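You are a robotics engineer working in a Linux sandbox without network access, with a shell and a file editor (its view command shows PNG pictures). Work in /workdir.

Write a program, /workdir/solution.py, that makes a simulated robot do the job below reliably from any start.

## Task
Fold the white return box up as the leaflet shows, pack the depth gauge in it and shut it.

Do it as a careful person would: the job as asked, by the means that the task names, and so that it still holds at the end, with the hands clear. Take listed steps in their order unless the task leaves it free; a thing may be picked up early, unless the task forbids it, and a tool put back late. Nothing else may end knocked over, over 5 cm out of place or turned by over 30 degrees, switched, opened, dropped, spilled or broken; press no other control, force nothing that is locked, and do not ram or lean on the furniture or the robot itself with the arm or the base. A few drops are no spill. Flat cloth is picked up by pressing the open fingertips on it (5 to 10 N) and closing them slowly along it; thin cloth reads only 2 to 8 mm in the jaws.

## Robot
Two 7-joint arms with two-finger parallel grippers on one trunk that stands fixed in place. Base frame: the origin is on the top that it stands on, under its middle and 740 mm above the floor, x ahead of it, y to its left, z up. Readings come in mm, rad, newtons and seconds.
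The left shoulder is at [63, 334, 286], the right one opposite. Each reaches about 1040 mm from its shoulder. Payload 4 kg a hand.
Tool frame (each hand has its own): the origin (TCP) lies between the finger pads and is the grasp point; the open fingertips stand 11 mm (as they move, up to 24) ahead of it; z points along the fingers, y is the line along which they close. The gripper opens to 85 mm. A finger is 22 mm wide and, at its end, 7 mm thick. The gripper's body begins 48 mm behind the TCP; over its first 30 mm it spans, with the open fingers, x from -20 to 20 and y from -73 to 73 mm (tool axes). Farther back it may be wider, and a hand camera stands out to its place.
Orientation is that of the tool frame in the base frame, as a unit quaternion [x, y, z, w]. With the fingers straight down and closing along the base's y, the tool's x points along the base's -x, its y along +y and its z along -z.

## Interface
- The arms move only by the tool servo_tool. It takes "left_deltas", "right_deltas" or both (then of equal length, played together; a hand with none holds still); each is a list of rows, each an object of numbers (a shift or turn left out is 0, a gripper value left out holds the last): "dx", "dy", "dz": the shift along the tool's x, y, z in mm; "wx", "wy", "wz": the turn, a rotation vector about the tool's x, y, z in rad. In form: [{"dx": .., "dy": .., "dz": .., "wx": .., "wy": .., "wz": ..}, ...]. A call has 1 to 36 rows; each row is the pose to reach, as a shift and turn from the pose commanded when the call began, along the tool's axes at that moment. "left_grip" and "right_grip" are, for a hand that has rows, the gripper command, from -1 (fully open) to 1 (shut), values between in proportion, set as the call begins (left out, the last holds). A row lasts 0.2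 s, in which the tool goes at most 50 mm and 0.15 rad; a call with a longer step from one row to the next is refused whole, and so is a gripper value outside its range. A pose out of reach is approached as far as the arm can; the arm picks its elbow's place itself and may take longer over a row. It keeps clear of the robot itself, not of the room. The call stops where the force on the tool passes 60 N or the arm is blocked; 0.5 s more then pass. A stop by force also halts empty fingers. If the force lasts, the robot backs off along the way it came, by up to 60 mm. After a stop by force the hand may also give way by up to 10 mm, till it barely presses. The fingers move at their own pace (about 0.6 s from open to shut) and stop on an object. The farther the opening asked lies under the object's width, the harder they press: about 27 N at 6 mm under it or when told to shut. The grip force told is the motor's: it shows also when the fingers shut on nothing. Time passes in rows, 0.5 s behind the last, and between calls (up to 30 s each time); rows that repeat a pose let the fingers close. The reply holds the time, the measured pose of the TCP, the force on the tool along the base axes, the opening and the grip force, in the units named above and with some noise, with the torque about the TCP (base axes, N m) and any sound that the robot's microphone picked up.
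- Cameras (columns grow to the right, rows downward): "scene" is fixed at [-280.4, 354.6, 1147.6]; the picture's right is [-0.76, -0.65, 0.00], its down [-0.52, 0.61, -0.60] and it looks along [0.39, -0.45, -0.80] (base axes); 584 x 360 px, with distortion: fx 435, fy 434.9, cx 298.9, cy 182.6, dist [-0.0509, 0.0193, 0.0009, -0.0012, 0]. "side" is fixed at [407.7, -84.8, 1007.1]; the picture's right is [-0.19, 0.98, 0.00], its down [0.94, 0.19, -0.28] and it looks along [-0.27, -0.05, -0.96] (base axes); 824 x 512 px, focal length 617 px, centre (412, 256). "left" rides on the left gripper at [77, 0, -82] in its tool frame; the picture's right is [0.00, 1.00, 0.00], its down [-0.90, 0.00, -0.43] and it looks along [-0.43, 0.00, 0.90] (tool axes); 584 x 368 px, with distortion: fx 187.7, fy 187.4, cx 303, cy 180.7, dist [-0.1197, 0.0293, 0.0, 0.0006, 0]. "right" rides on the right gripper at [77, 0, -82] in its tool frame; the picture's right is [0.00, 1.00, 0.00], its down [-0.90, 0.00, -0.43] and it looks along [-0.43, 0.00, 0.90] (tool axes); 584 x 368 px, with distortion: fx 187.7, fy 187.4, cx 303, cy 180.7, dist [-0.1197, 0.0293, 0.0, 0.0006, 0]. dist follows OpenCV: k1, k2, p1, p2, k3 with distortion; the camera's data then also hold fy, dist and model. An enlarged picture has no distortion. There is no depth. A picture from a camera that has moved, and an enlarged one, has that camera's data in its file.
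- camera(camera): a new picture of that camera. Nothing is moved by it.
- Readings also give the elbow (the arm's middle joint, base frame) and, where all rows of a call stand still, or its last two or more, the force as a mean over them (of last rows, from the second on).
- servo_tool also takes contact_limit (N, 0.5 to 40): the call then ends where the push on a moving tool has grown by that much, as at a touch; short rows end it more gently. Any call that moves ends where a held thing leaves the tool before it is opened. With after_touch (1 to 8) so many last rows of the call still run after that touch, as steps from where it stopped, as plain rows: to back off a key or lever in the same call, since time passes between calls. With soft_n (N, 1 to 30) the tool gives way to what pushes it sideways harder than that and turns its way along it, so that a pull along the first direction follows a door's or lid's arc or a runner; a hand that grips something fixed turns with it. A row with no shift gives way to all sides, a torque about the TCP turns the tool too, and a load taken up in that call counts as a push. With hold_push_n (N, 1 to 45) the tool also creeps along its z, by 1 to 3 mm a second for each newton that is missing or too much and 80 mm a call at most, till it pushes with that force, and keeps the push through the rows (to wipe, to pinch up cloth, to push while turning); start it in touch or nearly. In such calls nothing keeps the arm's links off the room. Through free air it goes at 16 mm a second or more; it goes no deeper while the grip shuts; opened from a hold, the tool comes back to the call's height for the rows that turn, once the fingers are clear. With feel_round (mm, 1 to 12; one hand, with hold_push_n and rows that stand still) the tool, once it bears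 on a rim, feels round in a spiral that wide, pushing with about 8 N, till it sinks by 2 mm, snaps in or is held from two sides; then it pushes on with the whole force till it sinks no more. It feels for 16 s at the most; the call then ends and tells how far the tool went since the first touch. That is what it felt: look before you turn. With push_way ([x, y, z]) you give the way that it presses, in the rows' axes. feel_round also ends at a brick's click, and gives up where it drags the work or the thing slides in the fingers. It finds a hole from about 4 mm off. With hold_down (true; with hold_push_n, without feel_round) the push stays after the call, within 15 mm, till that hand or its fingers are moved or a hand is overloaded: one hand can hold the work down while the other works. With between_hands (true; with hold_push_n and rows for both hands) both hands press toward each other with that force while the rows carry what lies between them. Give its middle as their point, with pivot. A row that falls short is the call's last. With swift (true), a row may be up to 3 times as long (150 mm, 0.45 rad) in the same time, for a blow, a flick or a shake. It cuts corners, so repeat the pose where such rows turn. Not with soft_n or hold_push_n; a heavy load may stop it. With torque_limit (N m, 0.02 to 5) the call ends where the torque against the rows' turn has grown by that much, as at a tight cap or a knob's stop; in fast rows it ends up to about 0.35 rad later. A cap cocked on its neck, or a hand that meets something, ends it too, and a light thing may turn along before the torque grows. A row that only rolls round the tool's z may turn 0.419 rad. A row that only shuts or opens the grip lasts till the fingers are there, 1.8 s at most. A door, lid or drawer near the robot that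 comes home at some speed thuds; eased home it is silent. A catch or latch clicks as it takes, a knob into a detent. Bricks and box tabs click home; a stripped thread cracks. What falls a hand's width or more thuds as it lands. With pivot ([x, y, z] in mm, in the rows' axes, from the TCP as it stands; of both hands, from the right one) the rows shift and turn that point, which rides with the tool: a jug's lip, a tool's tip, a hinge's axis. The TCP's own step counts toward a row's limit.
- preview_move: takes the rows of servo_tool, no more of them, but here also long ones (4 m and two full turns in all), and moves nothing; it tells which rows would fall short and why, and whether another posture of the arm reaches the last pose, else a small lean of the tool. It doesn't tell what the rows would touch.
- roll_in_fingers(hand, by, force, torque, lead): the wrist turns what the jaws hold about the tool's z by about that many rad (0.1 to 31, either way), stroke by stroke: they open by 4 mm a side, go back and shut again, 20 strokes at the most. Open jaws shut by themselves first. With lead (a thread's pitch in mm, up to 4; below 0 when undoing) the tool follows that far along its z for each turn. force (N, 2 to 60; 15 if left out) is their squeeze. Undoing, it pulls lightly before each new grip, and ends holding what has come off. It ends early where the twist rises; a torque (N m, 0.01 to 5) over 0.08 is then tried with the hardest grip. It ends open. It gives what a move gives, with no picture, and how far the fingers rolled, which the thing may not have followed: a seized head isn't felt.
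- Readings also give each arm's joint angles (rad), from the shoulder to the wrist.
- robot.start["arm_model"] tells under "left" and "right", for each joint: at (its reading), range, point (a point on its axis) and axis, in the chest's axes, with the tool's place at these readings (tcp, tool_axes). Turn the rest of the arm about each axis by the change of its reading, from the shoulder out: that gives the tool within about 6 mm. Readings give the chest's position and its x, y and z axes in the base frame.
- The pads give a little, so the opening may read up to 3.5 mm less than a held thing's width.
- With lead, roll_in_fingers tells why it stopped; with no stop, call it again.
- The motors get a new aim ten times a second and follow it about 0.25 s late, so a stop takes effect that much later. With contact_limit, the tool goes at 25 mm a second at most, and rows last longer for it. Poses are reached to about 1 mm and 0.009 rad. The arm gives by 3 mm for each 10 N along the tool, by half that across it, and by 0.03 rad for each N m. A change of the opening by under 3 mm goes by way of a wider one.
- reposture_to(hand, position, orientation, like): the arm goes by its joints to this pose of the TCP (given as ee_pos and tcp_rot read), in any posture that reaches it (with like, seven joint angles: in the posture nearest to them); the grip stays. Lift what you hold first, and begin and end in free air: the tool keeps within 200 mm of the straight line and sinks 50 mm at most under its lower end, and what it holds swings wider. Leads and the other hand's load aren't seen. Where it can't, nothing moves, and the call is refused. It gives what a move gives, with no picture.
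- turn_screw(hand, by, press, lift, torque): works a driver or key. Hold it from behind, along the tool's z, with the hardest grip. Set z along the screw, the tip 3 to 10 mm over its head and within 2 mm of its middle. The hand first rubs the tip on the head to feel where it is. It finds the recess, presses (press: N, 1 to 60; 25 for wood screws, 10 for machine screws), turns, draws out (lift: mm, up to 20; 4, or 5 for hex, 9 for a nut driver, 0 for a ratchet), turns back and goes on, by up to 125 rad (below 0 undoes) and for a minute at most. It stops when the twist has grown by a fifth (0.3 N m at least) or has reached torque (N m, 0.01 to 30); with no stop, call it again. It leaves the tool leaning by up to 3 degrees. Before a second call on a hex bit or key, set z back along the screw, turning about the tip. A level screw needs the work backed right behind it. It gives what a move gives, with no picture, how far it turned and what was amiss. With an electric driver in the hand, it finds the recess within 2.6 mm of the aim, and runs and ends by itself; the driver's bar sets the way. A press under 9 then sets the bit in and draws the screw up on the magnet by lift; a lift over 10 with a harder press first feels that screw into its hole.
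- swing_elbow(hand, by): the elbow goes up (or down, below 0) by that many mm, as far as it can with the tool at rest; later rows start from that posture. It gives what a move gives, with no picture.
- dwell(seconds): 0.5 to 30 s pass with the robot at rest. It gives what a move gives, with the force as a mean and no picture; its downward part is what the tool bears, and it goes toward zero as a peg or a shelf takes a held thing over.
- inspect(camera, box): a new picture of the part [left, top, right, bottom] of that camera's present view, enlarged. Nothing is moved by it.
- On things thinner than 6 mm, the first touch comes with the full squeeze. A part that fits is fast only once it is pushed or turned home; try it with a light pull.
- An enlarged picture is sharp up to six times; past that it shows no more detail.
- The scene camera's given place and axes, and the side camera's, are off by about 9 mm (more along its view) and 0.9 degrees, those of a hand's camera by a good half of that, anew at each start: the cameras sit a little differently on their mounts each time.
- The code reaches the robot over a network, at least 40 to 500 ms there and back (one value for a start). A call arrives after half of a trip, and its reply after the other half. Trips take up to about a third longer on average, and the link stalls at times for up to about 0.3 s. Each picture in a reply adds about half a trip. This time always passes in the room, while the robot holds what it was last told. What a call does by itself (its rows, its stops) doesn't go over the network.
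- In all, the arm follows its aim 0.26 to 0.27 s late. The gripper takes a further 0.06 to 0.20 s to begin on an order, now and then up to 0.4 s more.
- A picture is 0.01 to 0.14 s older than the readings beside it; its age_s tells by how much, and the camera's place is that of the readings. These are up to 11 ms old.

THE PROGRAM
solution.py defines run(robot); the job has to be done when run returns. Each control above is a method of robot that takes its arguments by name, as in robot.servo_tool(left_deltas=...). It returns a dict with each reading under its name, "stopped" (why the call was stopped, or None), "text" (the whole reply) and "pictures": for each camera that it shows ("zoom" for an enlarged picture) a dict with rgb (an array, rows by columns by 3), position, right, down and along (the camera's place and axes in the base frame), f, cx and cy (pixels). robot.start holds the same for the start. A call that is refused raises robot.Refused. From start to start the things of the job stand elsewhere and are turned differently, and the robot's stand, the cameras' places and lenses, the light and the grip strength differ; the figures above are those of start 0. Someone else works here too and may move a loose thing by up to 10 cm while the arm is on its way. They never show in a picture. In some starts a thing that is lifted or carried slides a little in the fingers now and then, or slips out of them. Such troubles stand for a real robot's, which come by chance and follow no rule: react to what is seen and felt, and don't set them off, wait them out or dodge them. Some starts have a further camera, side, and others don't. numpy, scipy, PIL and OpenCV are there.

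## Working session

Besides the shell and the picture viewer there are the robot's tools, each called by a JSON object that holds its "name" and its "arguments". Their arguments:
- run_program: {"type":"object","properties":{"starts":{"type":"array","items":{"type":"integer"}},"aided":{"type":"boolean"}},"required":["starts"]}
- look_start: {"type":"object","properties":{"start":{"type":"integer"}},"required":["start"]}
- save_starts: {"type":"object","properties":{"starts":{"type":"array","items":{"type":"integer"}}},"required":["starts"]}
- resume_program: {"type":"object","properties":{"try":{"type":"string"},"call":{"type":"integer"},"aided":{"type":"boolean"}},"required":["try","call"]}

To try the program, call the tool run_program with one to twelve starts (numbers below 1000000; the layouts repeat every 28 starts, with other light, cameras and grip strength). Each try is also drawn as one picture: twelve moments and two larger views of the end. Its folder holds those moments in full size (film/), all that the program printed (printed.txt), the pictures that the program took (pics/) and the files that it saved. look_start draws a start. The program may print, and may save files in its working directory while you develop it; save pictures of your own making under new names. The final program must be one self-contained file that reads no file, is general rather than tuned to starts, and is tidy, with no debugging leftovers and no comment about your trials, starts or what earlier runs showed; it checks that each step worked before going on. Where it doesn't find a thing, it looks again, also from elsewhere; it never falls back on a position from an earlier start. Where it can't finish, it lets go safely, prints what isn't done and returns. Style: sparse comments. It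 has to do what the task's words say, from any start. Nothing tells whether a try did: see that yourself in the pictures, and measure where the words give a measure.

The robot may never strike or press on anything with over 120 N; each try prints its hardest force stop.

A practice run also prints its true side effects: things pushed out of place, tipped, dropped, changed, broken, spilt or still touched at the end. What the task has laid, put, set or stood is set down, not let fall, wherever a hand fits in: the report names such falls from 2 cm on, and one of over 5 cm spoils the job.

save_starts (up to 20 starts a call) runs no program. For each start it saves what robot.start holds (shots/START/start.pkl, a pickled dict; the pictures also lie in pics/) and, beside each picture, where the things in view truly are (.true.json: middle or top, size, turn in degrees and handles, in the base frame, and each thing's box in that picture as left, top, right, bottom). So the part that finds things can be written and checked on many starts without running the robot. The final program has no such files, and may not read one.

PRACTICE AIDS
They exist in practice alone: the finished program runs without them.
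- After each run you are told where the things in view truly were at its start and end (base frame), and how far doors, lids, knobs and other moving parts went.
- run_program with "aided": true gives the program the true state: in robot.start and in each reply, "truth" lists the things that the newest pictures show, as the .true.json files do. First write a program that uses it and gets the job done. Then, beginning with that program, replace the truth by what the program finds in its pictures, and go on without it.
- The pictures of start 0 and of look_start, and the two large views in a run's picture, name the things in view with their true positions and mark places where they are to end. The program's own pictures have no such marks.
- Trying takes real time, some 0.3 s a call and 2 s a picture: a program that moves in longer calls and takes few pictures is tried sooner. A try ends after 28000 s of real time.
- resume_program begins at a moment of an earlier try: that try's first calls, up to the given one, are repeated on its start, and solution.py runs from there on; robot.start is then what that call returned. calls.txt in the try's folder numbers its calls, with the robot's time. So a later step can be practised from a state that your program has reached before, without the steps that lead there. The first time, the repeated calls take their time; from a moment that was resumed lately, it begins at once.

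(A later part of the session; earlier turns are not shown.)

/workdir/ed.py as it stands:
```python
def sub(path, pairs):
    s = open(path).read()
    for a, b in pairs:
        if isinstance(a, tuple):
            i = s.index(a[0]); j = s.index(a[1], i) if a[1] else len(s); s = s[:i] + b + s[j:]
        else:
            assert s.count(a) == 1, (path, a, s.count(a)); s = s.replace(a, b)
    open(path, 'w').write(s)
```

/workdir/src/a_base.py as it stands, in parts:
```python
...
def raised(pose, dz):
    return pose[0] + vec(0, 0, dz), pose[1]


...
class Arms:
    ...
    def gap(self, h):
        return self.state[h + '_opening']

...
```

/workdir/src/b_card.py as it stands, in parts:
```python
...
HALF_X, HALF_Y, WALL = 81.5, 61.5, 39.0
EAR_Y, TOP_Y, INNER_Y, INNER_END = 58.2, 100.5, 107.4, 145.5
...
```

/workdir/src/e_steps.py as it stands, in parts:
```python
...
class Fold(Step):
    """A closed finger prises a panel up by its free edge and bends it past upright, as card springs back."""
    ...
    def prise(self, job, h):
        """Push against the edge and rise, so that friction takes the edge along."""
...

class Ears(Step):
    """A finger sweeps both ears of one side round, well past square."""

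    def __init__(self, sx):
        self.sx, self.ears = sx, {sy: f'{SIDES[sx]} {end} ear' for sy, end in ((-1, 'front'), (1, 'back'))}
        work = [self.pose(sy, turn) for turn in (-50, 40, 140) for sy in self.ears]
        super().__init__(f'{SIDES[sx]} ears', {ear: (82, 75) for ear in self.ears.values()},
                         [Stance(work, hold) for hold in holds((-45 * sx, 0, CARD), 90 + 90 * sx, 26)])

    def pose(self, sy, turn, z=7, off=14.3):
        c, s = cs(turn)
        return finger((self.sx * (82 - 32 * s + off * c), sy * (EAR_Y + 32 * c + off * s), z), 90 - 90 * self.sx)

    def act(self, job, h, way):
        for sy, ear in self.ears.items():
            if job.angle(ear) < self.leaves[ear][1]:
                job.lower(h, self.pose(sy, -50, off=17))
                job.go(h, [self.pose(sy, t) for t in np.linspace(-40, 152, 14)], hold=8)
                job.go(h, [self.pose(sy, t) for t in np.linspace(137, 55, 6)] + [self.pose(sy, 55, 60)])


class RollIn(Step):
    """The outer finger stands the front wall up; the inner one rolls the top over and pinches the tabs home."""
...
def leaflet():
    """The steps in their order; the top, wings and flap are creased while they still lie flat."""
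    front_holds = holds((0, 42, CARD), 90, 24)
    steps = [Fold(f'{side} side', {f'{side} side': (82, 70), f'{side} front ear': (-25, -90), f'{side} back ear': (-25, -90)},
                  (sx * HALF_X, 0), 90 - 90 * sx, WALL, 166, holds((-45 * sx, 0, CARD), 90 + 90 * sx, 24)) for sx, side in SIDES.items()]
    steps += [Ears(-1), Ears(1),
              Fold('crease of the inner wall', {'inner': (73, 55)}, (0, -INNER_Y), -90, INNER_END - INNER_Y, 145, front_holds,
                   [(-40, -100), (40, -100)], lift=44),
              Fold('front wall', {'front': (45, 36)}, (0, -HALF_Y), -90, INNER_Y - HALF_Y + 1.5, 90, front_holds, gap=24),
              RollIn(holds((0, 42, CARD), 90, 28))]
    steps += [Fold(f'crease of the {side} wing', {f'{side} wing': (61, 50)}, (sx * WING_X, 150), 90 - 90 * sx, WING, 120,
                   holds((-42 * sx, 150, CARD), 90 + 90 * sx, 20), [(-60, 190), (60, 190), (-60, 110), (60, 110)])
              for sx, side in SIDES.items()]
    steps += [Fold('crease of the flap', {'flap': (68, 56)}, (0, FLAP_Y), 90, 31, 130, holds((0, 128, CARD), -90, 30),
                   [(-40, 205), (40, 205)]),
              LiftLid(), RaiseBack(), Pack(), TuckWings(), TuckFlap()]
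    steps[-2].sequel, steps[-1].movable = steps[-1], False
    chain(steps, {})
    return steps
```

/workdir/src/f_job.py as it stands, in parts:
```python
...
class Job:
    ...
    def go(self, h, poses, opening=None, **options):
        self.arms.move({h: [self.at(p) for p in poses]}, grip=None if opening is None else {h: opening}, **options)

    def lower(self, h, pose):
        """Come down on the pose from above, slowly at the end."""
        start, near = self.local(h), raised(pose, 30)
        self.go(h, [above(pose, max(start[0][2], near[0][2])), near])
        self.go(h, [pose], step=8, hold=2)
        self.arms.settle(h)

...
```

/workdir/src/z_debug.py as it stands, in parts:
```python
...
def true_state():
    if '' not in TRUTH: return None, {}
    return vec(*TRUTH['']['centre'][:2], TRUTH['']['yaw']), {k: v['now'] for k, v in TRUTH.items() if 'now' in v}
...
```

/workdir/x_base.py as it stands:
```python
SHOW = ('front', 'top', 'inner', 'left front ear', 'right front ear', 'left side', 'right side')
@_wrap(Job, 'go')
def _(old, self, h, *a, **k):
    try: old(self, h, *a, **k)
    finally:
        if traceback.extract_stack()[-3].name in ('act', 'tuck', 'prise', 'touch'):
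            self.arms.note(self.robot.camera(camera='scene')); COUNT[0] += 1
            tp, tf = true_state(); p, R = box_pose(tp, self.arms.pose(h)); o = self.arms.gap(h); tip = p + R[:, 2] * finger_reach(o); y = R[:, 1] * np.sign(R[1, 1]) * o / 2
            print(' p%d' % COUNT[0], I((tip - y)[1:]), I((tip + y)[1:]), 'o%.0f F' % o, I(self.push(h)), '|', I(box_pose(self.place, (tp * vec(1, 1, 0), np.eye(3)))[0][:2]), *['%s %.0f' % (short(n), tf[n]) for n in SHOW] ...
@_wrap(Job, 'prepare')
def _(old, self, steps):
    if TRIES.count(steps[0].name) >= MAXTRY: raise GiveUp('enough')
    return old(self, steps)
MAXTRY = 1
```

{"name": "resume_program", "arguments": {"try": "062_start27", "call": 233, "aided": true}}

```text
start 27: the program ran to its end; ended at 627 s after 45 calls; force stops 0; side effects: none; picture: runs/066_start27/film.png
truly, at the start (base frame, mm): white return box middle [241.0, -110.0, 2.0], turned 81.0 degrees; depth gauge middle [244.0, 254.0, 10.0], turned 22.0 degrees; white return box inside top [240.0, -110.0, 3.0], turned 81.0 degrees; white return box inner wall middle [366.0, -131.0, 2.0], turned to -0.0 degrees (shut 90.0, open 0.0); white return box wall top middle [344.0, -127.0, 2.0], turned to -0.0 degrees (shut 90.0, open 0.0); white return box left front ear middle [306.0, -223.0, 2.0], turned to -0.0 degrees (shut 90.0, open 0.0); white return box front wall middle [321.0, -123.0, 2.0], turned to -0.0 degrees (shut 90.0, open 0.0); white return box right front ear middle [339.0, -24.0, 2.0], turned to -0.0 degrees (shut 90.0, open 0.0); white return box left side middle [225.0, -210.0, 2.0], turned to 0.0 degrees (shut 90.0, open 0.0); white return box right side middle [257.0, -10.0, 2.0], turned to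 0.0 degrees (shut 90.0, open 0.0)
truly, at the end (base frame, mm): white return box middle [276.0, 47.0, 2.0], turned 8.0 degrees; depth gauge middle [199.0, -602.0, 10.0], turned -90.0 degrees; white return box inside top [276.0, 48.0, 3.0], turned 8.0 degrees; white return box right back ear middle [329.0, 116.0, 24.0], turned to 81.0 degrees (shut 90.0, open 0.0); white return box left back ear middle [206.0, 99.0, 24.0], turned to 81.4 degrees (shut 90.0, open 0.0); white return box inner wall middle [286.0, -27.0, 50.0], turned to 80.8 degrees (shut 90.0, open 0.0); white return box back wall middle [265.0, 127.0, 2.0], turned to 0.2 degrees (shut 90.0, open 0.0); white return box right side middle [359.0, 58.0, 21.0], turned to 82.4 degrees (shut 90.0, open 0.0); white return box left side middle [192.0, 35.0, 21.0], turned to 82.5 degrees (shut 90.0, open 0.0); white return box wall top middle [287.0, -40.0, 35.0], turned to 7.0 degrees (shut 90.0, open 0.0); white return box right front ear middle [344.0, -6.0, 24.0], turned to 81.8 degrees (shut 90.0, open 0.0); white return box left front ear middle [224.0, -22.0, 24.0], turned to 82.2 degrees (shut 90.0, open 0.0); white return box lid middle [255.0, 203.0, 2.0], turned to -0.2 degrees (shut 90.0, open 0.0); white return box front wall middle [286.0, -26.0, 17.0], turned to 51.8 degrees (shut 90.0, open 0.0); white return box right lid wing middle [345.0, 217.0, 2.0], turned to 0.0 degrees (shut 90.0, open 0.0); white return box left lid wing middle [164.0, 193.0, 2.0], turned to 0.0 degrees (shut 90.0, open 0.0)
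truly, parts that move: white return box inner wall turns from 90 (shut) to 0 (open) degrees: -0 at the start, -0 to 140.9 on the way, 80.8 at the end; white return box wall top turns from 90 (shut) to 0 (open) degrees: -0 at the start, -0 to 19.7 on the way, 7 at the end; white return box left front ear turns from 90 (shut) to 0 (open) degrees: -0 at the start, -70.9 to 151.5 on the way, 82.2 at the end; white return box front wall turns from 90 (shut) to 0 (open) degrees: -0 at the start, -0.3 to 90.4 on the way, 51.8 at the end; white return box right front ear turns from 90 (shut) to 0 (open) degrees: -0 at the start, -70 to 150.7 on the way, 81.8 at the end; white return box left side turns from 90 (shut) to 0 (open) degrees: 0 at the start, 0 to 158.6 on the way, 82.5 at the end; white return box right side turns from 90 (shut) to 0 (open) degrees: 0 at the start, -0.1 to 158.4 on the way, 82.4 at the end; white return box left back ear turns from 90 (shut) to 0 (open) degrees: 0 at the start, -70.8 to 150.3 on the way, 81.4 at the end
  L0   inn 0/81 top 57/6 
6 INNER WALL t581 275,46,8 r8 r24
 p8 -66,34 -5,93 o85 F -1,-3,-1 | 1,0 fro 82 top 6 inn 81 lfe 88 rfe 87 ls 80 rs 78
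 p9 -66,34 -15,83 o71 F -0,-2,-2 | 1,0 fro 82 top 6 inn 81 lfe 88 rfe 88 ls 80 rs 78
 p10 -66,35 -25,74 o56 F -1,-2,-1 | 1,0 fro 83 top 6 inn 81 lfe 88 rfe 88 ls 80 rs 78
 p11 -66,34 -36,64 o43 F 2,-2,-0 | 1,0 fro 82 top 6 inn 81 lfe 88 rfe 87 ls 80 rs 78
 p12 -66,36 -46,55 o28 F 1,-2,0 | 1,0 fro 82 top 6 inn 81 lfe 88 rfe 88 ls 80 rs 78
 p13 -65,34 -38,42 o28 F -1,-1,4 | 1,0 fro 85 top 8 inn 100 lfe 88 rfe 93 ls 80 rs 80
 p14 -64,32 -36,32 o28 F -1,1,3 | 1,0 fro 89 top 9 inn 114 lfe 89 rfe 89 ls 81 rs 82
 p15 -63,25 -35,25 o28 F -1,2,8 | 1,0 fro 90 top 15 inn 118 lfe 90 rfe 90 ls 82 rs 82
 p16 -63,15 -34,15 o29 F -1,1,11 | 1,0 fro 90 top 19 inn 120 lfe 90 rfe 90 ls 83 rs 83
 p17 -66,15 -36,11 o30 F -0,5,6 | 1,0 fro 90 top 20 inn 122 lfe 90 rfe 90 ls 84 rs 84
 p18 -66,13 -38,9 o28 F 1,11,-2 | 1,-1 fro 90 top 16 inn 128 lfe 90 rfe 90 ls 85 rs 85
 p19 -64,10 -37,10 o26 F 2,13,-9 | 1,-2 fro 90 top 16 inn 128 lfe 90 rfe 90 ls 85 rs 85
 p20 -74,14 -13,10 o61 F -0,-1,0 | 1,-2 fro 78 top 7 inn 81 lfe 87 rfe 87 ls 83 rs 83
 p21 -99,80 -39,90 o60 F 0,-1,1 | 1,-2 fro 52 top 7 inn 81 lfe 82 rfe 82 ls 82 rs 82
  L3   inn 85/81 top 0/7 fro 54/52 
Stopped: enough. Not done: inner wall, crease of the left wing, crease of the right wing, crease of the flap, lid off the table, back wall, depth gauge, wings, flap and lid.
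real 111 cpu 16 elbows 1 [0. 0. 0.]
```

```bash
cd /workdir; cat > x_roll.py <<'E'
LAST = 7
def act(self, job, h, way):
    pose = lambda *where: self.pose(way, *where)
    job.lower(h, pose(-100, 22, 85, 30))
    job.go(h, [pose(-85, 26, 85, 30), pose(-65, 35, 85, 30), pose(-65, 35, 85, 44)], step=6, hold=2)
    for opening in (70, 56, 42, 28):
        job.go(h, [pose(-65, 35, opening, 44)], opening, hold=1)
    job.go(h, [pose(-66, 33, 28, 15), pose(-66, 30, 28, 0), pose(-67, 20, 28, -8)], step=3, turn=.06, hold=2)
    job.arms.heard = ''
    job.go(h, [pose(-68, 11, 18, -8)], 0, step=2, hold=3)
    job.go(h, [pose(-63, 12, 12, 6)], turn=.04, hold=3)
    job.go(h, [pose(-64, 7, 11, -3)], step=2, turn=.04, hold=3)
    self.shut = job.arms.gap(h) < 15
    job.go(h, [pose(-74, 14, 60, -4)], 60, hold=3)
    job.go(h, [pose(-74, 50, 60, 0), pose(-100, 80, 60, 10)], step=12)
RollIn.act = act
E
python3 mkres.py 064_start20:6,062_start27:6,062_start16:6,062_start2:6 x_base.py,x_roll.py True
```

```text
resume 064_start20 call 224
resume 062_start27 call 233
resume 062_start16 call 247
resume 062_start2 call 229
```

{"name": "resume_program", "arguments": {"try": "062_start27", "call": 233, "aided": true}}

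```text
start 27: the program ran to its end; ended at 626 s after 39 calls; force stops 0; side effects: none; picture: runs/067_start27/film.png
truly, at the start (base frame, mm): white return box middle [241.0, -110.0, 2.0], turned 81.0 degrees; depth gauge middle [244.0, 254.0, 10.0], turned 22.0 degrees; white return box inside top [240.0, -110.0, 3.0], turned 81.0 degrees; white return box inner wall middle [366.0, -131.0, 2.0], turned to -0.0 degrees (shut 90.0, open 0.0); white return box wall top middle [344.0, -127.0, 2.0], turned to -0.0 degrees (shut 90.0, open 0.0); white return box left front ear middle [306.0, -223.0, 2.0], turned to -0.0 degrees (shut 90.0, open 0.0); white return box front wall middle [321.0, -123.0, 2.0], turned to -0.0 degrees (shut 90.0, open 0.0); white return box right front ear middle [339.0, -24.0, 2.0], turned to -0.0 degrees (shut 90.0, open 0.0); white return box left side middle [225.0, -210.0, 2.0], turned to 0.0 degrees (shut 90.0, open 0.0); white return box right side middle [257.0, -10.0, 2.0], turned to 0.0 degrees (shut 90.0, open 0.0)
truly, at the end (base frame, mm): white return box middle [275.0, 47.0, 2.0], turned 8.0 degrees; depth gauge middle [199.0, -602.0, 10.0], turned -90.0 degrees; white return box inside top [275.0, 49.0, 3.0], turned 8.0 degrees; white return box right back ear middle [329.0, 117.0, 24.0], turned to 81.0 degrees (shut 90.0, open 0.0); white return box left back ear middle [205.0, 100.0, 24.0], turned to 81.4 degrees (shut 90.0, open 0.0); white return box inner wall middle [285.0, -20.0, 45.0], turned to 80.9 degrees (shut 90.0, open 0.0); white return box back wall middle [264.0, 128.0, 2.0], turned to 0.3 degrees (shut 90.0, open 0.0); white return box right side middle [359.0, 59.0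, 21.0], turned to 82.3 degrees (shut 90.0, open 0.0); white return box left side middle [192.0, 36.0, 21.0], turned to 82.4 degrees (shut 90.0, open 0.0); white return box wall top middle [287.0, -38.0, 36.0], turned to 28.2 degrees (shut 90.0, open 0.0); white return box right front ear middle [343.0, -5.0, 24.0], turned to 81.8 degrees (shut 90.0, open 0.0); white return box left front ear middle [224.0, -22.0, 24.0], turned to 82.2 degrees (shut 90.0, open 0.0); white return box front wall middle [285.0, -26.0, 17.0], turned to 52.3 degrees (shut 90.0, open 0.0); white return box lid middle [254.0, 203.0, 2.0], turned to -0.4 degrees (shut 90.0, open 0.0); white return box right lid wing middle [344.0, 218.0, 2.0], turned to 0.0 degrees (shut 90.0, open 0.0); white return box left lid wing middle [163.0, 193.0, 2.0], turned to 0.0 degrees (shut 90.0, open 0.0)
truly, parts that move: white return box inner wall turns from 90 (shut) to 0 (open) degrees: -0 at the start, -0 to 125.3 on the way, 80.9 at the end; white return box wall top turns from 90 (shut) to 0 (open) degrees: -0 at the start, -0 to 58.7 on the way, 28.2 at the end; white return box left front ear turns from 90 (shut) to 0 (open) degrees: -0 at the start, -0 to 90 on the way, 82.2 at the end; white return box front wall turns from 90 (shut) to 0 (open) degrees: -0 at the start, -0 to 90.7 on the way, 52.3 at the end; white return box right front ear turns from 90 (shut) to 0 (open) degrees: -0 at the start, -0 to 90 on the way, 81.8 at the end; white return box left side turns from 90 (shut) to 0 (open) degrees: 0 at the start, 0 to 86.9 on the way, 82.4 at the end; white return box right side turns from 90 (shut) to 0 (open) degrees: 0 at the start, 0 to 86.9 on the way, 82.3 at the end; white return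 box right back ear turns from 90 (shut) to 0 (open) degrees: 81.1 at the start, 81 to 81.1 on the way, 81 at the end
  L0   inn 0/81 top 57/6 
6 INNER WALL t581 275,46,8 r8 r24
 p8 -67,34 -5,94 o85 F 0,-2,-1 | 1,0 fro 81 top 6 inn 81 lfe 87 rfe 87 ls 80 rs 78
 p9 -67,34 -16,83 o71 F 0,-2,-0 | 1,0 fro 81 top 6 inn 81 lfe 87 rfe 87 ls 80 rs 78
 p10 -65,35 -25,74 o56 F -1,-1,0 | 1,0 fro 83 top 6 inn 81 lfe 88 rfe 88 ls 80 rs 78
 p11 -67,35 -36,64 o43 F -0,-3,-0 | 1,0 fro 82 top 6 inn 81 lfe 88 rfe 87 ls 80 rs 78
 p12 -67,36 -46,55 o28 F 1,-2,-1 | 1,0 fro 82 top 6 inn 81 lfe 88 rfe 87 ls 80 rs 78
 p13 -64,27 -36,23 o29 F -1,1,13 | 1,0 fro 90 top 18 inn 120 lfe 90 rfe 90 ls 83 rs 83
 p14 -64,20 -45,17 o20 F -3,1,21 | 1,0 fro 91 top 32 inn 125 lfe 90 rfe 90 ls 85 rs 85
 p15 -62,14 -52,15 o11 F 1,1,3 | 1,0 fro 91 top 52 inn 123 lfe 90 rfe 90 ls 86 rs 86
 p16 -63,13 -53,13 o10 F -0,-4,17 | 1,0 fro 91 top 59 inn 121 lfe 90 rfe 90 ls 87 rs 87
 p17 -75,14 -14,9 o61 F 0,-1,-0 | 1,0 fro 74 top 28 inn 81 lfe 87 rfe 86 ls 83 rs 83
 p18 -101,81 -42,92 o60 F 1,-0,-0 | 1,0 fro 52 top 28 inn 81 lfe 82 rfe 82 ls 82 rs 82
  L3   inn 85/81 top 39/28 fro 53/52 
Stopped: enough. Not done: inner wall, crease of the left wing, crease of the right wing, crease of the flap, lid off the table, back wall, depth gauge, wings, flap and lid.
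real 111 cpu 15 elbows 1 [0. 0. 0.]
```

```bash
cd /workdir; python3 - <<'E'
from ed import sub
sub('src/e_steps.py', [
("Fold('crease of the inner wall', {'inner': (73, 55)}, (0, -INNER_Y), -90, INNER_END - INNER_Y, 145, front_holds,\n                   [(-40, -100), (40, -100)], lift=44),",
 "CreaseTop(front_holds),"),
("-90, INNER_Y - HALF_Y + 1.5, 90, front_holds, gap=24)", "-90, WALL + 1.5, 85, front_holds, gap=24)"),
("{'front': (45, 36)}", "{'front': (43, 34)}"),
("class Ears(Step):", '''class CreaseTop(Fold):
    """Of the two close creases the nearer one gives, if the finger rises a little ahead of the edge."""

    def __init__(self, holders):
        super().__init__('crease of the top', {'top': (73, 55)}, (0, -TOP_Y), -90, INNER_END - TOP_Y, 148, holders,
                         [(-40, -100), (40, -100)], lift=36)

    def bent(self, angle):
        return raised(super().bent(angle), np.interp(angle, (15, 40, 70, 100), (0, 8, 8, 0)))


class Ears(Step):'''),
])
E
cat > x_top.py <<'E'
LAST = 5
def act(self, job, h, way):
    job.place = true_state()[0] + ERR
    job.lower(h, self.pose(self.start, 6))
    self.prise(job, h)
    arc = [self.bent(t) for t in np.linspace(11, self.bend, self.bend // 7)]
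    job.go(h, [self.pose(self.start, .5), self.pose(self.length + 1, .5)] + arc[:1], step=5, hold=1)
    for k in (1, 3, 5, 7, 9, 11): job.go(h, arc[k:k + 2], step=5, hold=1)
    job.go(h, arc[13:], step=5, hold=6)
    job.go(h, arc[:5:-2] + [self.pose(self.start, self.length / 2)], step=10)
CreaseTop.act = act
SHOW = SHOW[:3]
E
echo "ERR = vec(0, -1.5, 0)" > x_err.py
python3 mkres.py 062_start20:4 x_base.py,x_top.py,x_err.py False
```

```text
resume 062_start20 call 164
```

{"name": "resume_program", "arguments": {"try": "062_start20", "call": 164, "aided": true}}

```text
start 20: the program ran to its end; ended at 473 s after 45 calls; force stops 0; side effects: none; picture: runs/068_start20/film.png
truly, at the start (base frame, mm): white return box middle [494.0, 324.0, 2.0], turned 138.0 degrees; depth gauge middle [735.0, 380.0, 10.0], turned 127.0 degrees; white return box inside top [492.0, 323.0, 3.0], turned 138.0 degrees; leaflet middle [299.0, 518.0, 133.0], turned 27.0 degrees; white return box right front ear middle [474.0, 453.0, 2.0], turned to -0.0 degrees (shut 90.0, open 0.0); white return box lid flap middle [340.0, 154.0, 2.0], turned to 0.0 degrees (shut 90.0, open 0.0); white return box left lid wing middle [455.0, 144.0, 2.0], turned to 0.0 degrees (shut 90.0, open 0.0); white return box right side middle [418.0, 392.0, 2.0], turned to 0.0 degrees (shut 90.0, open 0.0); white return box lid middle [388.0, 207.0, 2.0], turned to -0.0 degrees (shut 90.0, open 0.0); white return box wall top middle [563.0, 401.0, 2.0], turned to -0.0 degrees (shut 90.0, open 0.0); white return box right back ear middle [365.0, 332.0, 2.0], turned to 0.0 degrees (shut 90.0, open 0.0); white return box front wall middle [548.0, 384.0, 2.0], turned to -0.0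 degrees (shut 90.0, open 0.0); white return box inner wall middle [578.0, 418.0, 2.0], turned to 0.0 degrees (shut 90.0, open 0.0); white return box left back ear middle [515.0, 197.0, 2.0], turned to 0.0 degrees (shut 90.0, open 0.0); white return box back wall middle [439.0, 264.0, 2.0], turned to -0.0 degrees (shut 90.0, open 0.0); white return box right lid wing middle [319.0, 266.0, 2.0], turned to 0.0 degrees (shut 90.0, open 0.0)
truly, at the end (base frame, mm): white return box middle [338.0, 25.0, 2.0], turned 0.0 degrees; depth gauge middle [599.0, 701.0, 10.0], turned 180.0 degrees; white return box inside top [338.0, 27.0, 3.0], turned 0.0 degrees; white return box left back ear middle [275.0, 86.0, 24.0], turned to 83.7 degrees (shut 90.0, open 0.0); white return box right back ear middle [402.0, 86.0, 25.0], turned to 81.4 degrees (shut 90.0, open 0.0); white return box back wall middle [338.0, 106.0, 2.0], turned to 0.0 degrees (shut 90.0, open 0.0); white return box left side middle [253.0, 25.0, 21.0], turned to 79.8 degrees (shut 90.0, open 0.0); white return box right side middle [423.0, 25.0, 21.0], turned to 78.5 degrees (shut 90.0, open 0.0); white return box inner wall middle [337.0, -80.0, 28.0], turned to 5.2 degrees (shut 90.0, open 0.0); white return box left front ear middle [276.0, -37.0, 25.0], turned to 80.5 degrees (shut 90.0, open 0.0); white return box right front ear middle [399.0, -37.0, 25.0], turned to 82.8 degrees (shut 90.0, open 0.0); white return box lid middle [338.0, 182.0, 2.0], turned to -0.1 degrees (shut 90.0, open 0.0); white return box wall top middle [337.0, -76.0, 6.0], turned to 75.6 degrees (shut 90.0, open 0.0); white return box front wall middle [337.0, -56.0, 2.0], turned to 0.9 degrees (shut 90.0, open 0.0); white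 return box left lid wing middle [247.0, 185.0, 2.0], turned to 0.0 degrees (shut 90.0, open 0.0); white return box right lid wing middle [430.0, 184.0, 2.0], turned to 0.0 degrees (shut 90.0, open 0.0)
truly, parts that move: white return box right front ear turns from 90 (shut) to 0 (open) degrees: -0 at the start, -0 to 91.7 on the way, 82.8 at the end; white return box lid flap turns from 90 (shut) to 0 (open) degrees: 0 at the start, 0 to 0 on the way, -0 at the end; white return box left lid wing turns from 90 (shut) to 0 (open) degrees: 0 at the start, 0 to 0 on the way, 0 at the end; white return box right side turns from 90 (shut) to 0 (open) degrees: 0 at the start, 0 to 78.6 on the way, 78.5 at the end; white return box lid turns from 90 (shut) to 0 (open) degrees: -0 at the start, -0.1 to -0 on the way, -0.1 at the end; white return box wall top turns from 90 (shut) to 0 (open) degrees: -0 at the start, -0 to 137.9 on the way, 75.6 at the end; white return box right back ear turns from 90 (shut) to 0 (open) degrees: 0 at the start, 0 to 81.5 on the way, 81.4 at the end; white return box front wall turns from 90 (shut) to 0 (open) degrees: -0 at the start, -0.1 to 13.2 on the way, 0.9 at the end
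4 TOP t401 337,24,0 r3 r29
 p8 -156,-0 -156,-0 o0 F -1,-4,1 | 0,2 fro 0 top 0 inn 0
 p9 -156,-0 -156,-0 o0 F 1,-14,6 | 0,2 fro 0 top 0 inn 0
 p10 -147,27 -147,27 o0 F -1,-14,5 | 1,2 fro -0 top 24 inn 16
 p11 -166,0 -166,0 o0 F 0,1,-1 | 1,2 fro 0 top 8 inn 3
 p12 -155,1 -155,1 o0 F -1,-3,0 | 1,2 fro -0 top 8 inn 3
 p13 -153,13 -153,13 o0 F 0,-4,0 | 1,2 fro 5 top 12 inn 6
 p14 -147,27 -147,27 o0 F 1,-3,0 | 1,2 fro 11 top 18 inn 10
 p15 -141,35 -141,35 o0 F 0,-6,2 | 1,2 fro 13 top 23 inn 14
 p16 -133,40 -133,40 o0 F -0,-5,2 | 1,2 fro 13 top 34 inn 16
 p17 -122,42 -122,42 o0 F -0,-4,2 | 1,2 fro 9 top 54 inn 16
 p18 -113,39 -113,39 o0 F -0,-5,2 | 1,2 fro 7 top 70 inn 15
 p19 -84,21 -84,21 o0 F 1,-2,2 | 1,2 fro 3 top 138 inn 13
 p20 -166,21 -166,21 o0 F -0,-0,-0 | 1,2 fro 1 top 76 inn 5
  L3   top 80/76 
The box is folded, packed and shut.
real 145 cpu 12 elbows 1 [0. 0. 0.]
```

```bash
cd /workdir; echo "ERR = vec(0, 2.0, 0)" > x_err.py; sed -i 's/(0, 8, 8, 0)/(0, 6, 6, 0)/' src/e_steps.py
python3 mkres.py 062_start20:4 x_base.py,x_top.py,x_err.py False
```

```text
resume 062_start20 call 164
```

{"name": "resume_program", "arguments": {"try": "062_start20", "call": 164, "aided": true}}

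```text
start 20: the program ran to its end; ended at 473 s after 47 calls; force stops 0; side effects: none; picture: runs/069_start20/film.png
truly, at the start (base frame, mm): white return box middle [494.0, 324.0, 2.0], turned 138.0 degrees; depth gauge middle [735.0, 380.0, 10.0], turned 127.0 degrees; white return box inside top [492.0, 323.0, 3.0], turned 138.0 degrees; leaflet middle [299.0, 518.0, 133.0], turned 27.0 degrees; white return box right front ear middle [474.0, 453.0, 2.0], turned to -0.0 degrees (shut 90.0, open 0.0); white return box lid flap middle [340.0, 154.0, 2.0], turned to 0.0 degrees (shut 90.0, open 0.0); white return box left lid wing middle [455.0, 144.0, 2.0], turned to 0.0 degrees (shut 90.0, open 0.0); white return box right side middle [418.0, 392.0, 2.0], turned to 0.0 degrees (shut 90.0, open 0.0); white return box lid middle [388.0, 207.0, 2.0], turned to -0.0 degrees (shut 90.0, open 0.0); white return box wall top middle [563.0, 401.0, 2.0], turned to -0.0 degrees (shut 90.0, open 0.0); white return box right back ear middle [365.0, 332.0, 2.0], turned to 0.0 degrees (shut 90.0, open 0.0); white return box front wall middle [548.0, 384.0, 2.0], turned to -0.0 degrees (shut 90.0, open 0.0); white return box inner wall middle [578.0, 418.0, 2.0], turned to 0.0 degrees (shut 90.0, open 0.0); white return box left back ear middle [515.0, 197.0, 2.0], turned to 0.0 degrees (shut 90.0, open 0.0); white return box back wall middle [439.0, 264.0, 2.0], turned to -0.0 degrees (shut 90.0, open 0.0); white return box right lid wing middle [319.0, 266.0, 2.0], turned to 0.0 degrees (shut 90.0, open 0.0)
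truly, at the end (base frame, mm): white return box middle [337.0, 26.0, 2.0], turned 0.0 degrees; depth gauge middle [599.0, 701.0, 10.0], turned 180.0 degrees; white return box inside top [337.0, 27.0, 3.0], turned 0.0 degrees; white return box left back ear middle [275.0, 87.0, 24.0], turned to 83.7 degrees (shut 90.0, open 0.0); white return box right back ear middle [402.0, 87.0, 25.0], turned to 81.4 degrees (shut 90.0, open 0.0); white return box back wall middle [338.0, 107.0, 2.0], turned to 0.1 degrees (shut 90.0, open 0.0); white return box left side middle [252.0, 26.0, 21.0], turned to 79.8 degrees (shut 90.0, open 0.0); white return box right side middle [423.0, 25.0, 21.0], turned to 78.5 degrees (shut 90.0, open 0.0); white return box inner wall middle [337.0, -79.0, 28.0], turned to 9.0 degrees (shut 90.0, open 0.0); white return box right front ear middle [399.0, -36.0, 25.0], turned to 82.8 degrees (shut 90.0, open 0.0); white return box left front ear middle [276.0, -36.0, 25.0], turned to 80.5 degrees (shut 90.0, open 0.0); white return box lid middle [339.0, 183.0, 2.0], turned to -0.1 degrees (shut 90.0, open 0.0); white return box wall top middle [337.0, -76.0, 6.0], turned to 74.0 degrees (shut 90.0, open 0.0); white return box front wall middle [337.0, -56.0, 2.0], turned to 1.1 degrees (shut 90.0, open 0.0); white return box left lid wing middle [247.0, 186.0, 2.0], turned to 0.0 degrees (shut 90.0, open 0.0); white return box right lid wing middle [430.0, 185.0, 2.0], turned to 0.0 degrees (shut 90.0, open 0.0)
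truly, parts that move: white return box right front ear turns from 90 (shut) to 0 (open) degrees: -0 at the start, -0 to 93.8 on the way, 82.8 at the end; white return box lid flap turns from 90 (shut) to 0 (open) degrees: 0 at the start, 0 to 0 on the way, -0 at the end; white return box left lid wing turns from 90 (shut) to 0 (open) degrees: 0 at the start, 0 to 0 on the way, 0 at the end; white return box right side turns from 90 (shut) to 0 (open) degrees: 0 at the start, 0 to 78.6 on the way, 78.5 at the end; white return box lid turns from 90 (shut) to 0 (open) degrees: -0 at the start, -0.1 to -0 on the way, -0.1 at the end; white return box wall top turns from 90 (shut) to 0 (open) degrees: -0 at the start, -0 to 135.4 on the way, 74 at the end; white return box right back ear turns from 90 (shut) to 0 (open) degrees: 0 at the start, 0 to 81.5 on the way, 81.4 at the end; white return box front wall turns from 90 (shut) to 0 (open) degrees: -0 at the start, -0.1 to 11.2 on the way, 1.1 at the end
4 TOP t401 337,24,0 r3 r29
 p8 -156,0 -156,0 o0 F 0,-11,3 | 0,-2 fro 0 top 0 inn 0
 p9 -155,0 -155,0 o0 F -0,-13,6 | 0,-2 fro 0 top 0 inn 0
 p10 -155,0 -155,0 o0 F 1,-15,6 | 0,-2 fro 0 top 0 inn 0
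 p11 -146,27 -146,27 o0 F -0,-15,6 | 0,-1 fro -0 top 22 inn 20
 p12 -161,1 -161,1 o0 F 0,1,0 | 0,-1 fro 0 top 7 inn 6
 p13 -154,0 -154,0 o0 F -0,-6,1 | 1,-1 fro -0 top 7 inn 6
 p14 -151,12 -151,12 o0 F 0,-7,1 | 1,-1 fro 2 top 13 inn 11
 p15 -145,25 -145,25 o0 F -0,-5,2 | 1,-1 fro 8 top 19 inn 16
 p16 -138,33 -138,33 o0 F 1,-6,2 | 1,-1 fro 10 top 26 inn 20
 p17 -129,39 -129,39 o0 F -1,-4,2 | 1,-1 fro 11 top 37 inn 21
 p18 -119,41 -119,41 o0 F -0,-3,2 | 1,-1 fro 9 top 53 inn 21
 p19 -110,38 -110,38 o0 F 1,-4,3 | 1,-1 fro 6 top 72 inn 20
 p20 -81,21 -81,21 o0 F -0,-3,2 | 1,-1 fro 4 top 135 inn 17
 p21 -162,21 -162,21 o0 F -0,0,0 | 1,-1 fro 1 top 74 inn 9
  L3   top 79/74 
The box is folded, packed and shut.
real 152 cpu 12 elbows 1 [0. 0. 0.]
```

```bash
cd /workdir; sed -i 's/(0, 6, 6, 0)/(0, 9, 9, 0)/; s/lift=36)/lift=32)/' src/e_steps.py
python3 mkres.py 062_start20:4 x_base.py,x_roll.py False
```

```text
resume 062_start20 call 164
```

{"name": "resume_program", "arguments": {"try": "062_start20", "call": 164, "aided": true}}

```text
start 20: the program ran to its end; ended at 583 s after 97 calls; force stops 0; side effects: none; picture: runs/070_start20/film.png
truly, at the start (base frame, mm): white return box middle [494.0, 324.0, 2.0], turned 138.0 degrees; depth gauge middle [735.0, 380.0, 10.0], turned 127.0 degrees; white return box inside top [492.0, 323.0, 3.0], turned 138.0 degrees; leaflet middle [299.0, 518.0, 133.0], turned 27.0 degrees; white return box right front ear middle [474.0, 453.0, 2.0], turned to -0.0 degrees (shut 90.0, open 0.0); white return box lid flap middle [340.0, 154.0, 2.0], turned to 0.0 degrees (shut 90.0, open 0.0); white return box left lid wing middle [455.0, 144.0, 2.0], turned to 0.0 degrees (shut 90.0, open 0.0);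 white return box right side middle [418.0, 392.0, 2.0], turned to 0.0 degrees (shut 90.0, open 0.0); white return box lid middle [388.0, 207.0, 2.0], turned to -0.0 degrees (shut 90.0, open 0.0); white return box wall top middle [563.0, 401.0, 2.0], turned to -0.0 degrees (shut 90.0, open 0.0); white return box right back ear middle [365.0, 332.0, 2.0], turned to 0.0 degrees (shut 90.0, open 0.0); white return box front wall middle [548.0, 384.0, 2.0], turned to -0.0 degrees (shut 90.0, open 0.0); white return box inner wall middle [578.0, 418.0, 2.0], turned to 0.0 degrees (shut 90.0, open 0.0); white return box left back ear middle [515.0, 197.0, 2.0], turned to 0.0 degrees (shut 90.0, open 0.0); white return box back wall middle [439.0, 264.0, 2.0], turned to -0.0 degrees (shut 90.0, open 0.0); white return box right lid wing middle [319.0, 266.0, 2.0], turned to 0.0 degrees (shut 90.0, open 0.0)
truly, at the end (base frame, mm): white return box middle [336.0, 29.0, 2.0], turned -1.0 degrees; depth gauge middle [599.0, 701.0, 10.0], turned 180.0 degrees; white return box inside top [336.0, 31.0, 3.0], turned -1.0 degrees; white return box right back ear middle [400.0, 90.0, 24.0], turned to 81.4 degrees (shut 90.0, open 0.0); white return box left back ear middle [275.0, 91.0, 24.0], turned to 83.6 degrees (shut 90.0, open 0.0); white return box inner wall middle [336.0, -36.0, 46.0], turned to 32.4 degrees (shut 90.0, open 0.0); white return box back wall middle [337.0, 110.0, 2.0], turned to 0.3 degrees (shut 90.0, open 0.0); white return box right side middle [421.0, 28.0, 21.0], turned to 80.8 degrees (shut 90.0, open 0.0); white return box left side middle [252.0, 30.0, 21.0], turned to 82.2 degrees (shut 90.0, open 0.0); white return box wall top middle [335.0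, -55.0, 35.0], turned to 71.3 degrees (shut 90.0, open 0.0); white return box right front ear middle [397.0, -33.0, 25.0], turned to 82.8 degrees (shut 90.0, open 0.0); white return box left front ear middle [275.0, -32.0, 24.0], turned to 80.7 degrees (shut 90.0, open 0.0); white return box front wall middle [336.0, -45.0, 17.0], turned to 51.5 degrees (shut 90.0, open 0.0); white return box lid middle [338.0, 186.0, 2.0], turned to -0.4 degrees (shut 90.0, open 0.0); white return box right lid wing middle [430.0, 188.0, 2.0], turned to 0.0 degrees (shut 90.0, open 0.0); white return box left lid wing middle [247.0, 190.0, 2.0], turned to 0.0 degrees (shut 90.0, open 0.0)
truly, parts that move: white return box right front ear turns from 90 (shut) to 0 (open) degrees: -0 at the start, -0 to 99.1 on the way, 82.8 at the end; white return box lid flap turns from 90 (shut) to 0 (open) degrees: 0 at the start, 0 to 0 on the way, -0 at the end; white return box left lid wing turns from 90 (shut) to 0 (open) degrees: 0 at the start, 0 to 0 on the way, 0 at the end; white return box right side turns from 90 (shut) to 0 (open) degrees: 0 at the start, 0 to 92 on the way, 80.8 at the end; white return box lid turns from 90 (shut) to 0 (open) degrees: -0 at the start, -0.7 to -0 on the way, -0.4 at the end; white return box wall top turns from 90 (shut) to 0 (open) degrees: -0 at the start, -0 to 137.4 on the way, 71.3 at the end; white return box right back ear turns from 90 (shut) to 0 (open) degrees: 0 at the start, 0 to 81.5 on the way, 81.4 at the end; white return box front wall turns from 90 (shut) to 0 (open) degrees: -0 at the start, -0.1 to 90.6 on the way, 51.5 at the end
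,0 o0 F 1,-6,1 | -0,1 fro -0 top 0 inn 0 lfe 80 rfe 82 ls 80 rs 78
 p9 -155,-0 -155,-0 o0 F 1,-14,4 | -0,1 fro -0 top 0 inn 0 lfe 80 rfe 82 ls 80 rs 78
 p10 -155,-0 -155,-0 o0 F 2,-14,3 | -0,1 fro -0 top 0 inn 0 lfe 80 rfe 82 ls 80 rs 78
 p11 -155,0 -155,0 o0 F 1,-15,4 | -0,2 fro -0 top 0 inn 0 lfe 80 rfe 82 ls 80 rs 78
 p12 -149,24 -149,24 o0 F 0,-15,5 | -0,3 fro -0 top 20 inn 15 lfe 80 rfe 82 ls 80 rs 78
 p13 -167,-0 -167,-0 o0 F 0,-0,-1 | -0,3 fro 0 top 6 inn 2 lfe 80 rfe 82 ls 80 rs 78
 p14 -84,22 -84,22 o0 F -1,-3,2 | -0,3 fro 3 top 137 inn 11 lfe 90 rfe 90 ls 80 rs 78
 p15 -166,23 -166,23 o0 F 0,0,0 | -0,3 fro 1 top 75 inn 3 lfe 80 rfe 83 ls 80 rs 78
  L3   top 77/75 
5 FRONT WALL t464 337,27,-0 r3 r29
 p22 -113,-0 -113,-0 o0 F 1,-14,7 | 0,-2 fro 1 top 90 inn 4 lfe 80 rfe 83 ls 80 rs 78
 p23 -113,0 -113,0 o0 F 1,-17,7 | 0,-1 fro 1 top 91 inn 4 lfe 80 rfe 83 ls 80 rs 78
 p24 -107,18 -107,18 o0 F 1,-11,2 | 0,-1 fro 28 top 88 inn 3 lfe 80 rfe 83 ls 80 rs 78
 p25 -136,0 -136,0 o0 F -0,0,0 | 0,-1 fro 11 top 75 inn 3 lfe 80 rfe 83 ls 80 rs 78
 p26 -77,32 -77,32 o0 F 1,-3,-1 | 0,-1 fro 85 top 66 inn 3 lfe 99 rfe 99 ls 78 rs 78
 p27 -136,20 -136,20 o0 F 0,0,0 | 0,-1 fro 45 top 66 inn 3 lfe 80 rfe 83 ls 78 rs 78
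  L6   fro 45/45 
6 INNER WALL t517 337,28,-1 r6 r28
 p34 -66,37 -5,96 o85 F -1,-3,-0 | -1,-1 fro 83 top 64 inn 3 lfe 94 rfe 94 ls 78 rs 78
 p35 -66,36 -15,86 o71 F -0,-3,0 | -1,-1 fro 83 top 63 inn 3 lfe 94 rfe 93 ls 78 rs 78
 p36 -65,37 -25,76 o56 F 0,-3,1 | -1,-1 fro 84 top 61 inn 3 lfe 94 rfe 94 ls 79 rs 78
 p37 -65,36 -35,66 o42 F -1,-2,-0 | -1,-1 fro 84 top 61 inn 3 lfe 93 rfe 93 ls 79 rs 79
 p38 -65,37 -45,56 o28 F -0,-2,0 | -1,-1 fro 84 top 61 inn 3 lfe 92 rfe 93 ls 79 rs 79
 p39 -66,26 -36,22 o30 F -1,-1,10 | -1,-1 fro 89 top 99 inn 42 lfe 92 rfe 92 ls 92 rs 92
 p40 -65,23 -45,20 o20 F -3,-1,23 | -1,-0 fro 91 top 94 inn 61 lfe 90 rfe 90 ls 90 rs 90
 p41 -64,19 -47,21 o18 F -2,-1,12 | -1,-0 fro 88 top 96 inn 61 lfe 89 rfe 89 ls 90 rs 90
 p42 -65,19 -46,19 o18 F -5,-4,25 | -1,-0 fro 88 top 96 inn 61 lfe 89 rfe 89 ls 90 rs 90
 p43 -75,15 -14,11 o61 F -0,-1,-1 | -1,-0 fro 74 top 74 inn 33 lfe 87 rfe 87 ls 85 rs 85
 p44 -100,81 -41,91 o60 F -0,-1,-0 | -1,-0 fro 52 top 71 inn 32 lfe 81 rfe 83 ls 82 rs 81
  L9   fro 52/52 top 75/71 inn 28/32 
Stopped: enough. Not done: inner wall, crease of the left wing, crease of the right wing, crease of the flap, lid off the table, back wall, depth gauge, wings, flap and lid.
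real 325 cpu 32 elbows 1 [0. 0. 0.]
```

```bash
cd /workdir && ls && wc -l src/*.py && cat x_roll.py && cat x_base.py && cat mkres.py
```

```text
an1.py
cam.py
dev
dv.py
e1.py
e10.py
e11.py
e2.py
e3.py
e4.py
e5.py
e6.py
e7.py
e8.py
e9.py
ed.py
ev.py
fit_hh.py
fit_hh2.py
hh.pkl
lay.py
mb.py
mk.sh
mkres.py
mock.py
mont.py
mv.py
pics
pics.py
runs
shots
solution.py
src
src_bak0
src_bak1
start0
t1.py
t2.py
t3.py
t4.py
t5.py
t6.py
v
x_base.py
x_err.py
x_probe.py
x_roll.py
x_top.py
  263 src/a_base.py
  100 src/b_card.py
  296 src/c_eyes.py
  241 src/d_plan.py
  363 src/e_steps.py
  371 src/f_job.py
  102 src/z_debug.py
 1736 total
LAST = 7
def act(self, job, h, way):
    pose = lambda *where: self.pose(way, *where)
    job.lower(h, pose(-100, 22, 85, 30))
    job.go(h, [pose(-85, 26, 85, 30), pose(-65, 35, 85, 30), pose(-65, 35, 85, 44)], step=6, hold=2)
    for opening in (70, 56, 42, 28):
        job.go(h, [pose(-65, 35, opening, 44)], opening, hold=1)
    job.go(h, [pose(-66, 33, 28, 15), pose(-66, 30, 28, 0), pose(-67, 20, 28, -8)], step=3, turn=.06, hold=2)
    job.arms.heard = ''
    job.go(h, [pose(-68, 11, 18, -8)], 0, step=2, hold=3)
    job.go(h, [pose(-63, 12, 12, 6)], turn=.04, hold=3)
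    job.go(h, [pose(-64, 7, 11, -3)], step=2, turn=.04, hold=3)
    self.shut = job.arms.gap(h) < 15
    job.go(h, [pose(-74, 14, 60, -4)], 60, hold=3)
    job.go(h, [pose(-74, 50, 60, 0), pose(-100, 80, 60, 10)], step=12)
RollIn.act = act
SHOW = ('front', 'top', 'inner', 'left front ear', 'right front ear', 'left side', 'right side')
@_wrap(Job, 'go')
def _(old, self, h, *a, **k):
    try: old(self, h, *a, **k)
    finally:
        if traceback.extract_stack()[-3].name in ('act', 'tuck', 'prise', 'touch'):
            self.arms.note(self.robot.camera(camera='scene')); COUNT[0] += 1
            tp, tf = true_state(); p, R = box_pose(tp, self.arms.pose(h)); o = self.arms.gap(h); tip = p + R[:, 2] * finger_reach(o); y = R[:, 1] * np.sign(R[1, 1]) * o / 2
            print(' p%d' % COUNT[0], I((tip - y)[1:]), I((tip + y)[1:]), 'o%.0f F' % o, I(self.push(h)), '|', I(box_pose(self.place, (tp * vec(1, 1, 0), np.eye(3)))[0][:2]), *['%s %.0f' % (short(n), tf[n]) for n in SHOW])
@_wrap(Job, 'prepare')
def _(old, self, steps):
    if TRIES.count(steps[0].name) >= MAXTRY: raise GiveUp('enough')
    return old(self, steps)
MAXTRY = 1
"""python3 mkres.py RUN:STEP[,RUN:STEP...] [extra.py|-] [CHEAT]: solution.py that goes on from the start of that step; prints the calls to resume from."""
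import sys, pickle, zlib, base64, glob, os, numpy as np
sys.path.insert(0, '/workdir'); import cam
extra = sys.argv[2] if len(sys.argv) > 2 and sys.argv[2] != '-' else None
def plain(x):
    if isinstance(x, np.ndarray): return ('nd', x.tolist())
    if isinstance(x, dict): return {a: plain(b) for a, b in x.items()}
    if isinstance(x, np.generic): return x.item()
    return x
keep = []
for item in sys.argv[1].split(','):
    run, k = item.split(':'); k = int(k)
    st = pickle.load(open(f'runs/{run}/state_{k:02d}.pkl', 'rb'))
    st['table'] = {a: b.astype('f2') if getattr(b, 'size', 0) > 1000 else b for a, b in st['table'].items()}
    st['at'] = np.r_[st['poses']['left'][0], st['poses']['right'][0]]; st['k'] = k
    keep.append({a: plain(st[a]) for a in ('start', 'table', 'place', 'folds', 'mount', 'certainty', 'brown', 'gauge_place', 'gaps', 'at', 'k', 'call')})
    print('resume', run, 'call', st['call'])
src = ''.join(open(f).read() for f in sorted(glob.glob('src/[a-f]_*.py')) + ['src/z_debug.py'])
src += f'''
CHEAT = {sys.argv[3] if len(sys.argv) > 3 else False}
import zlib, base64
def _un(x):
    if isinstance(x, tuple) and x[0] == 'nd': return np.array(x[1])
    return {{a: _un(b) for a, b in x.items()}} if isinstance(x, dict) else x
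STS = [_un(s) for s in pickle.loads(zlib.decompress(base64.b64decode({base64.b64encode(zlib.compress(pickle.dumps(keep)))!r})))]
LAST = 15
def _survey(self):
    e = self.eyes; e.mount, e.certainty, e.brown = ST['mount'], ST['certainty'], ST['brown']
    t = Table.__new__(Table); t.__dict__.update(ST['table']); self.planner = Planner(self.arms, self.card, t)
    self.place, self.folds, self.gauge, self.calibrated, self.packed = ST['place'], ST['folds'], ST['gauge_place'], True, FIRST > 12
    self.arms.opening = {{h: 0 if g < 3 else g for h, g in ST['gaps'].items()}}
    self.arms.note(self.robot.camera(camera='scene')); COUNT[0] += 1; self.look()
    if TRUTH: self.place, self.folds = true_state()[0], {{**self.folds, **true_state()[1]}}
Job.survey = _survey
_do = Job.do
def _do2(self, steps):
    if FIRST <= 15 - len(steps) < LAST: _do(self, steps)
Job.do = _do2
_run2 = run
def run(robot):
    global ST, FIRST, CALL0
    ST = min(STS, key=lambda s: norm(s['at'] - np.r_[robot.start['left_ee_pos'], robot.start['right_ee_pos']])); FIRST, CALL0 = ST['k'], ST['call']
    robot.start.update({{a: b for a, b in ST['start'].items() if a not in robot.start}})
    _run2(robot)
'''
if extra: src += ''.join(open(f).read() for f in extra.split(','))
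open('solution.py', 'w').write(src)
```

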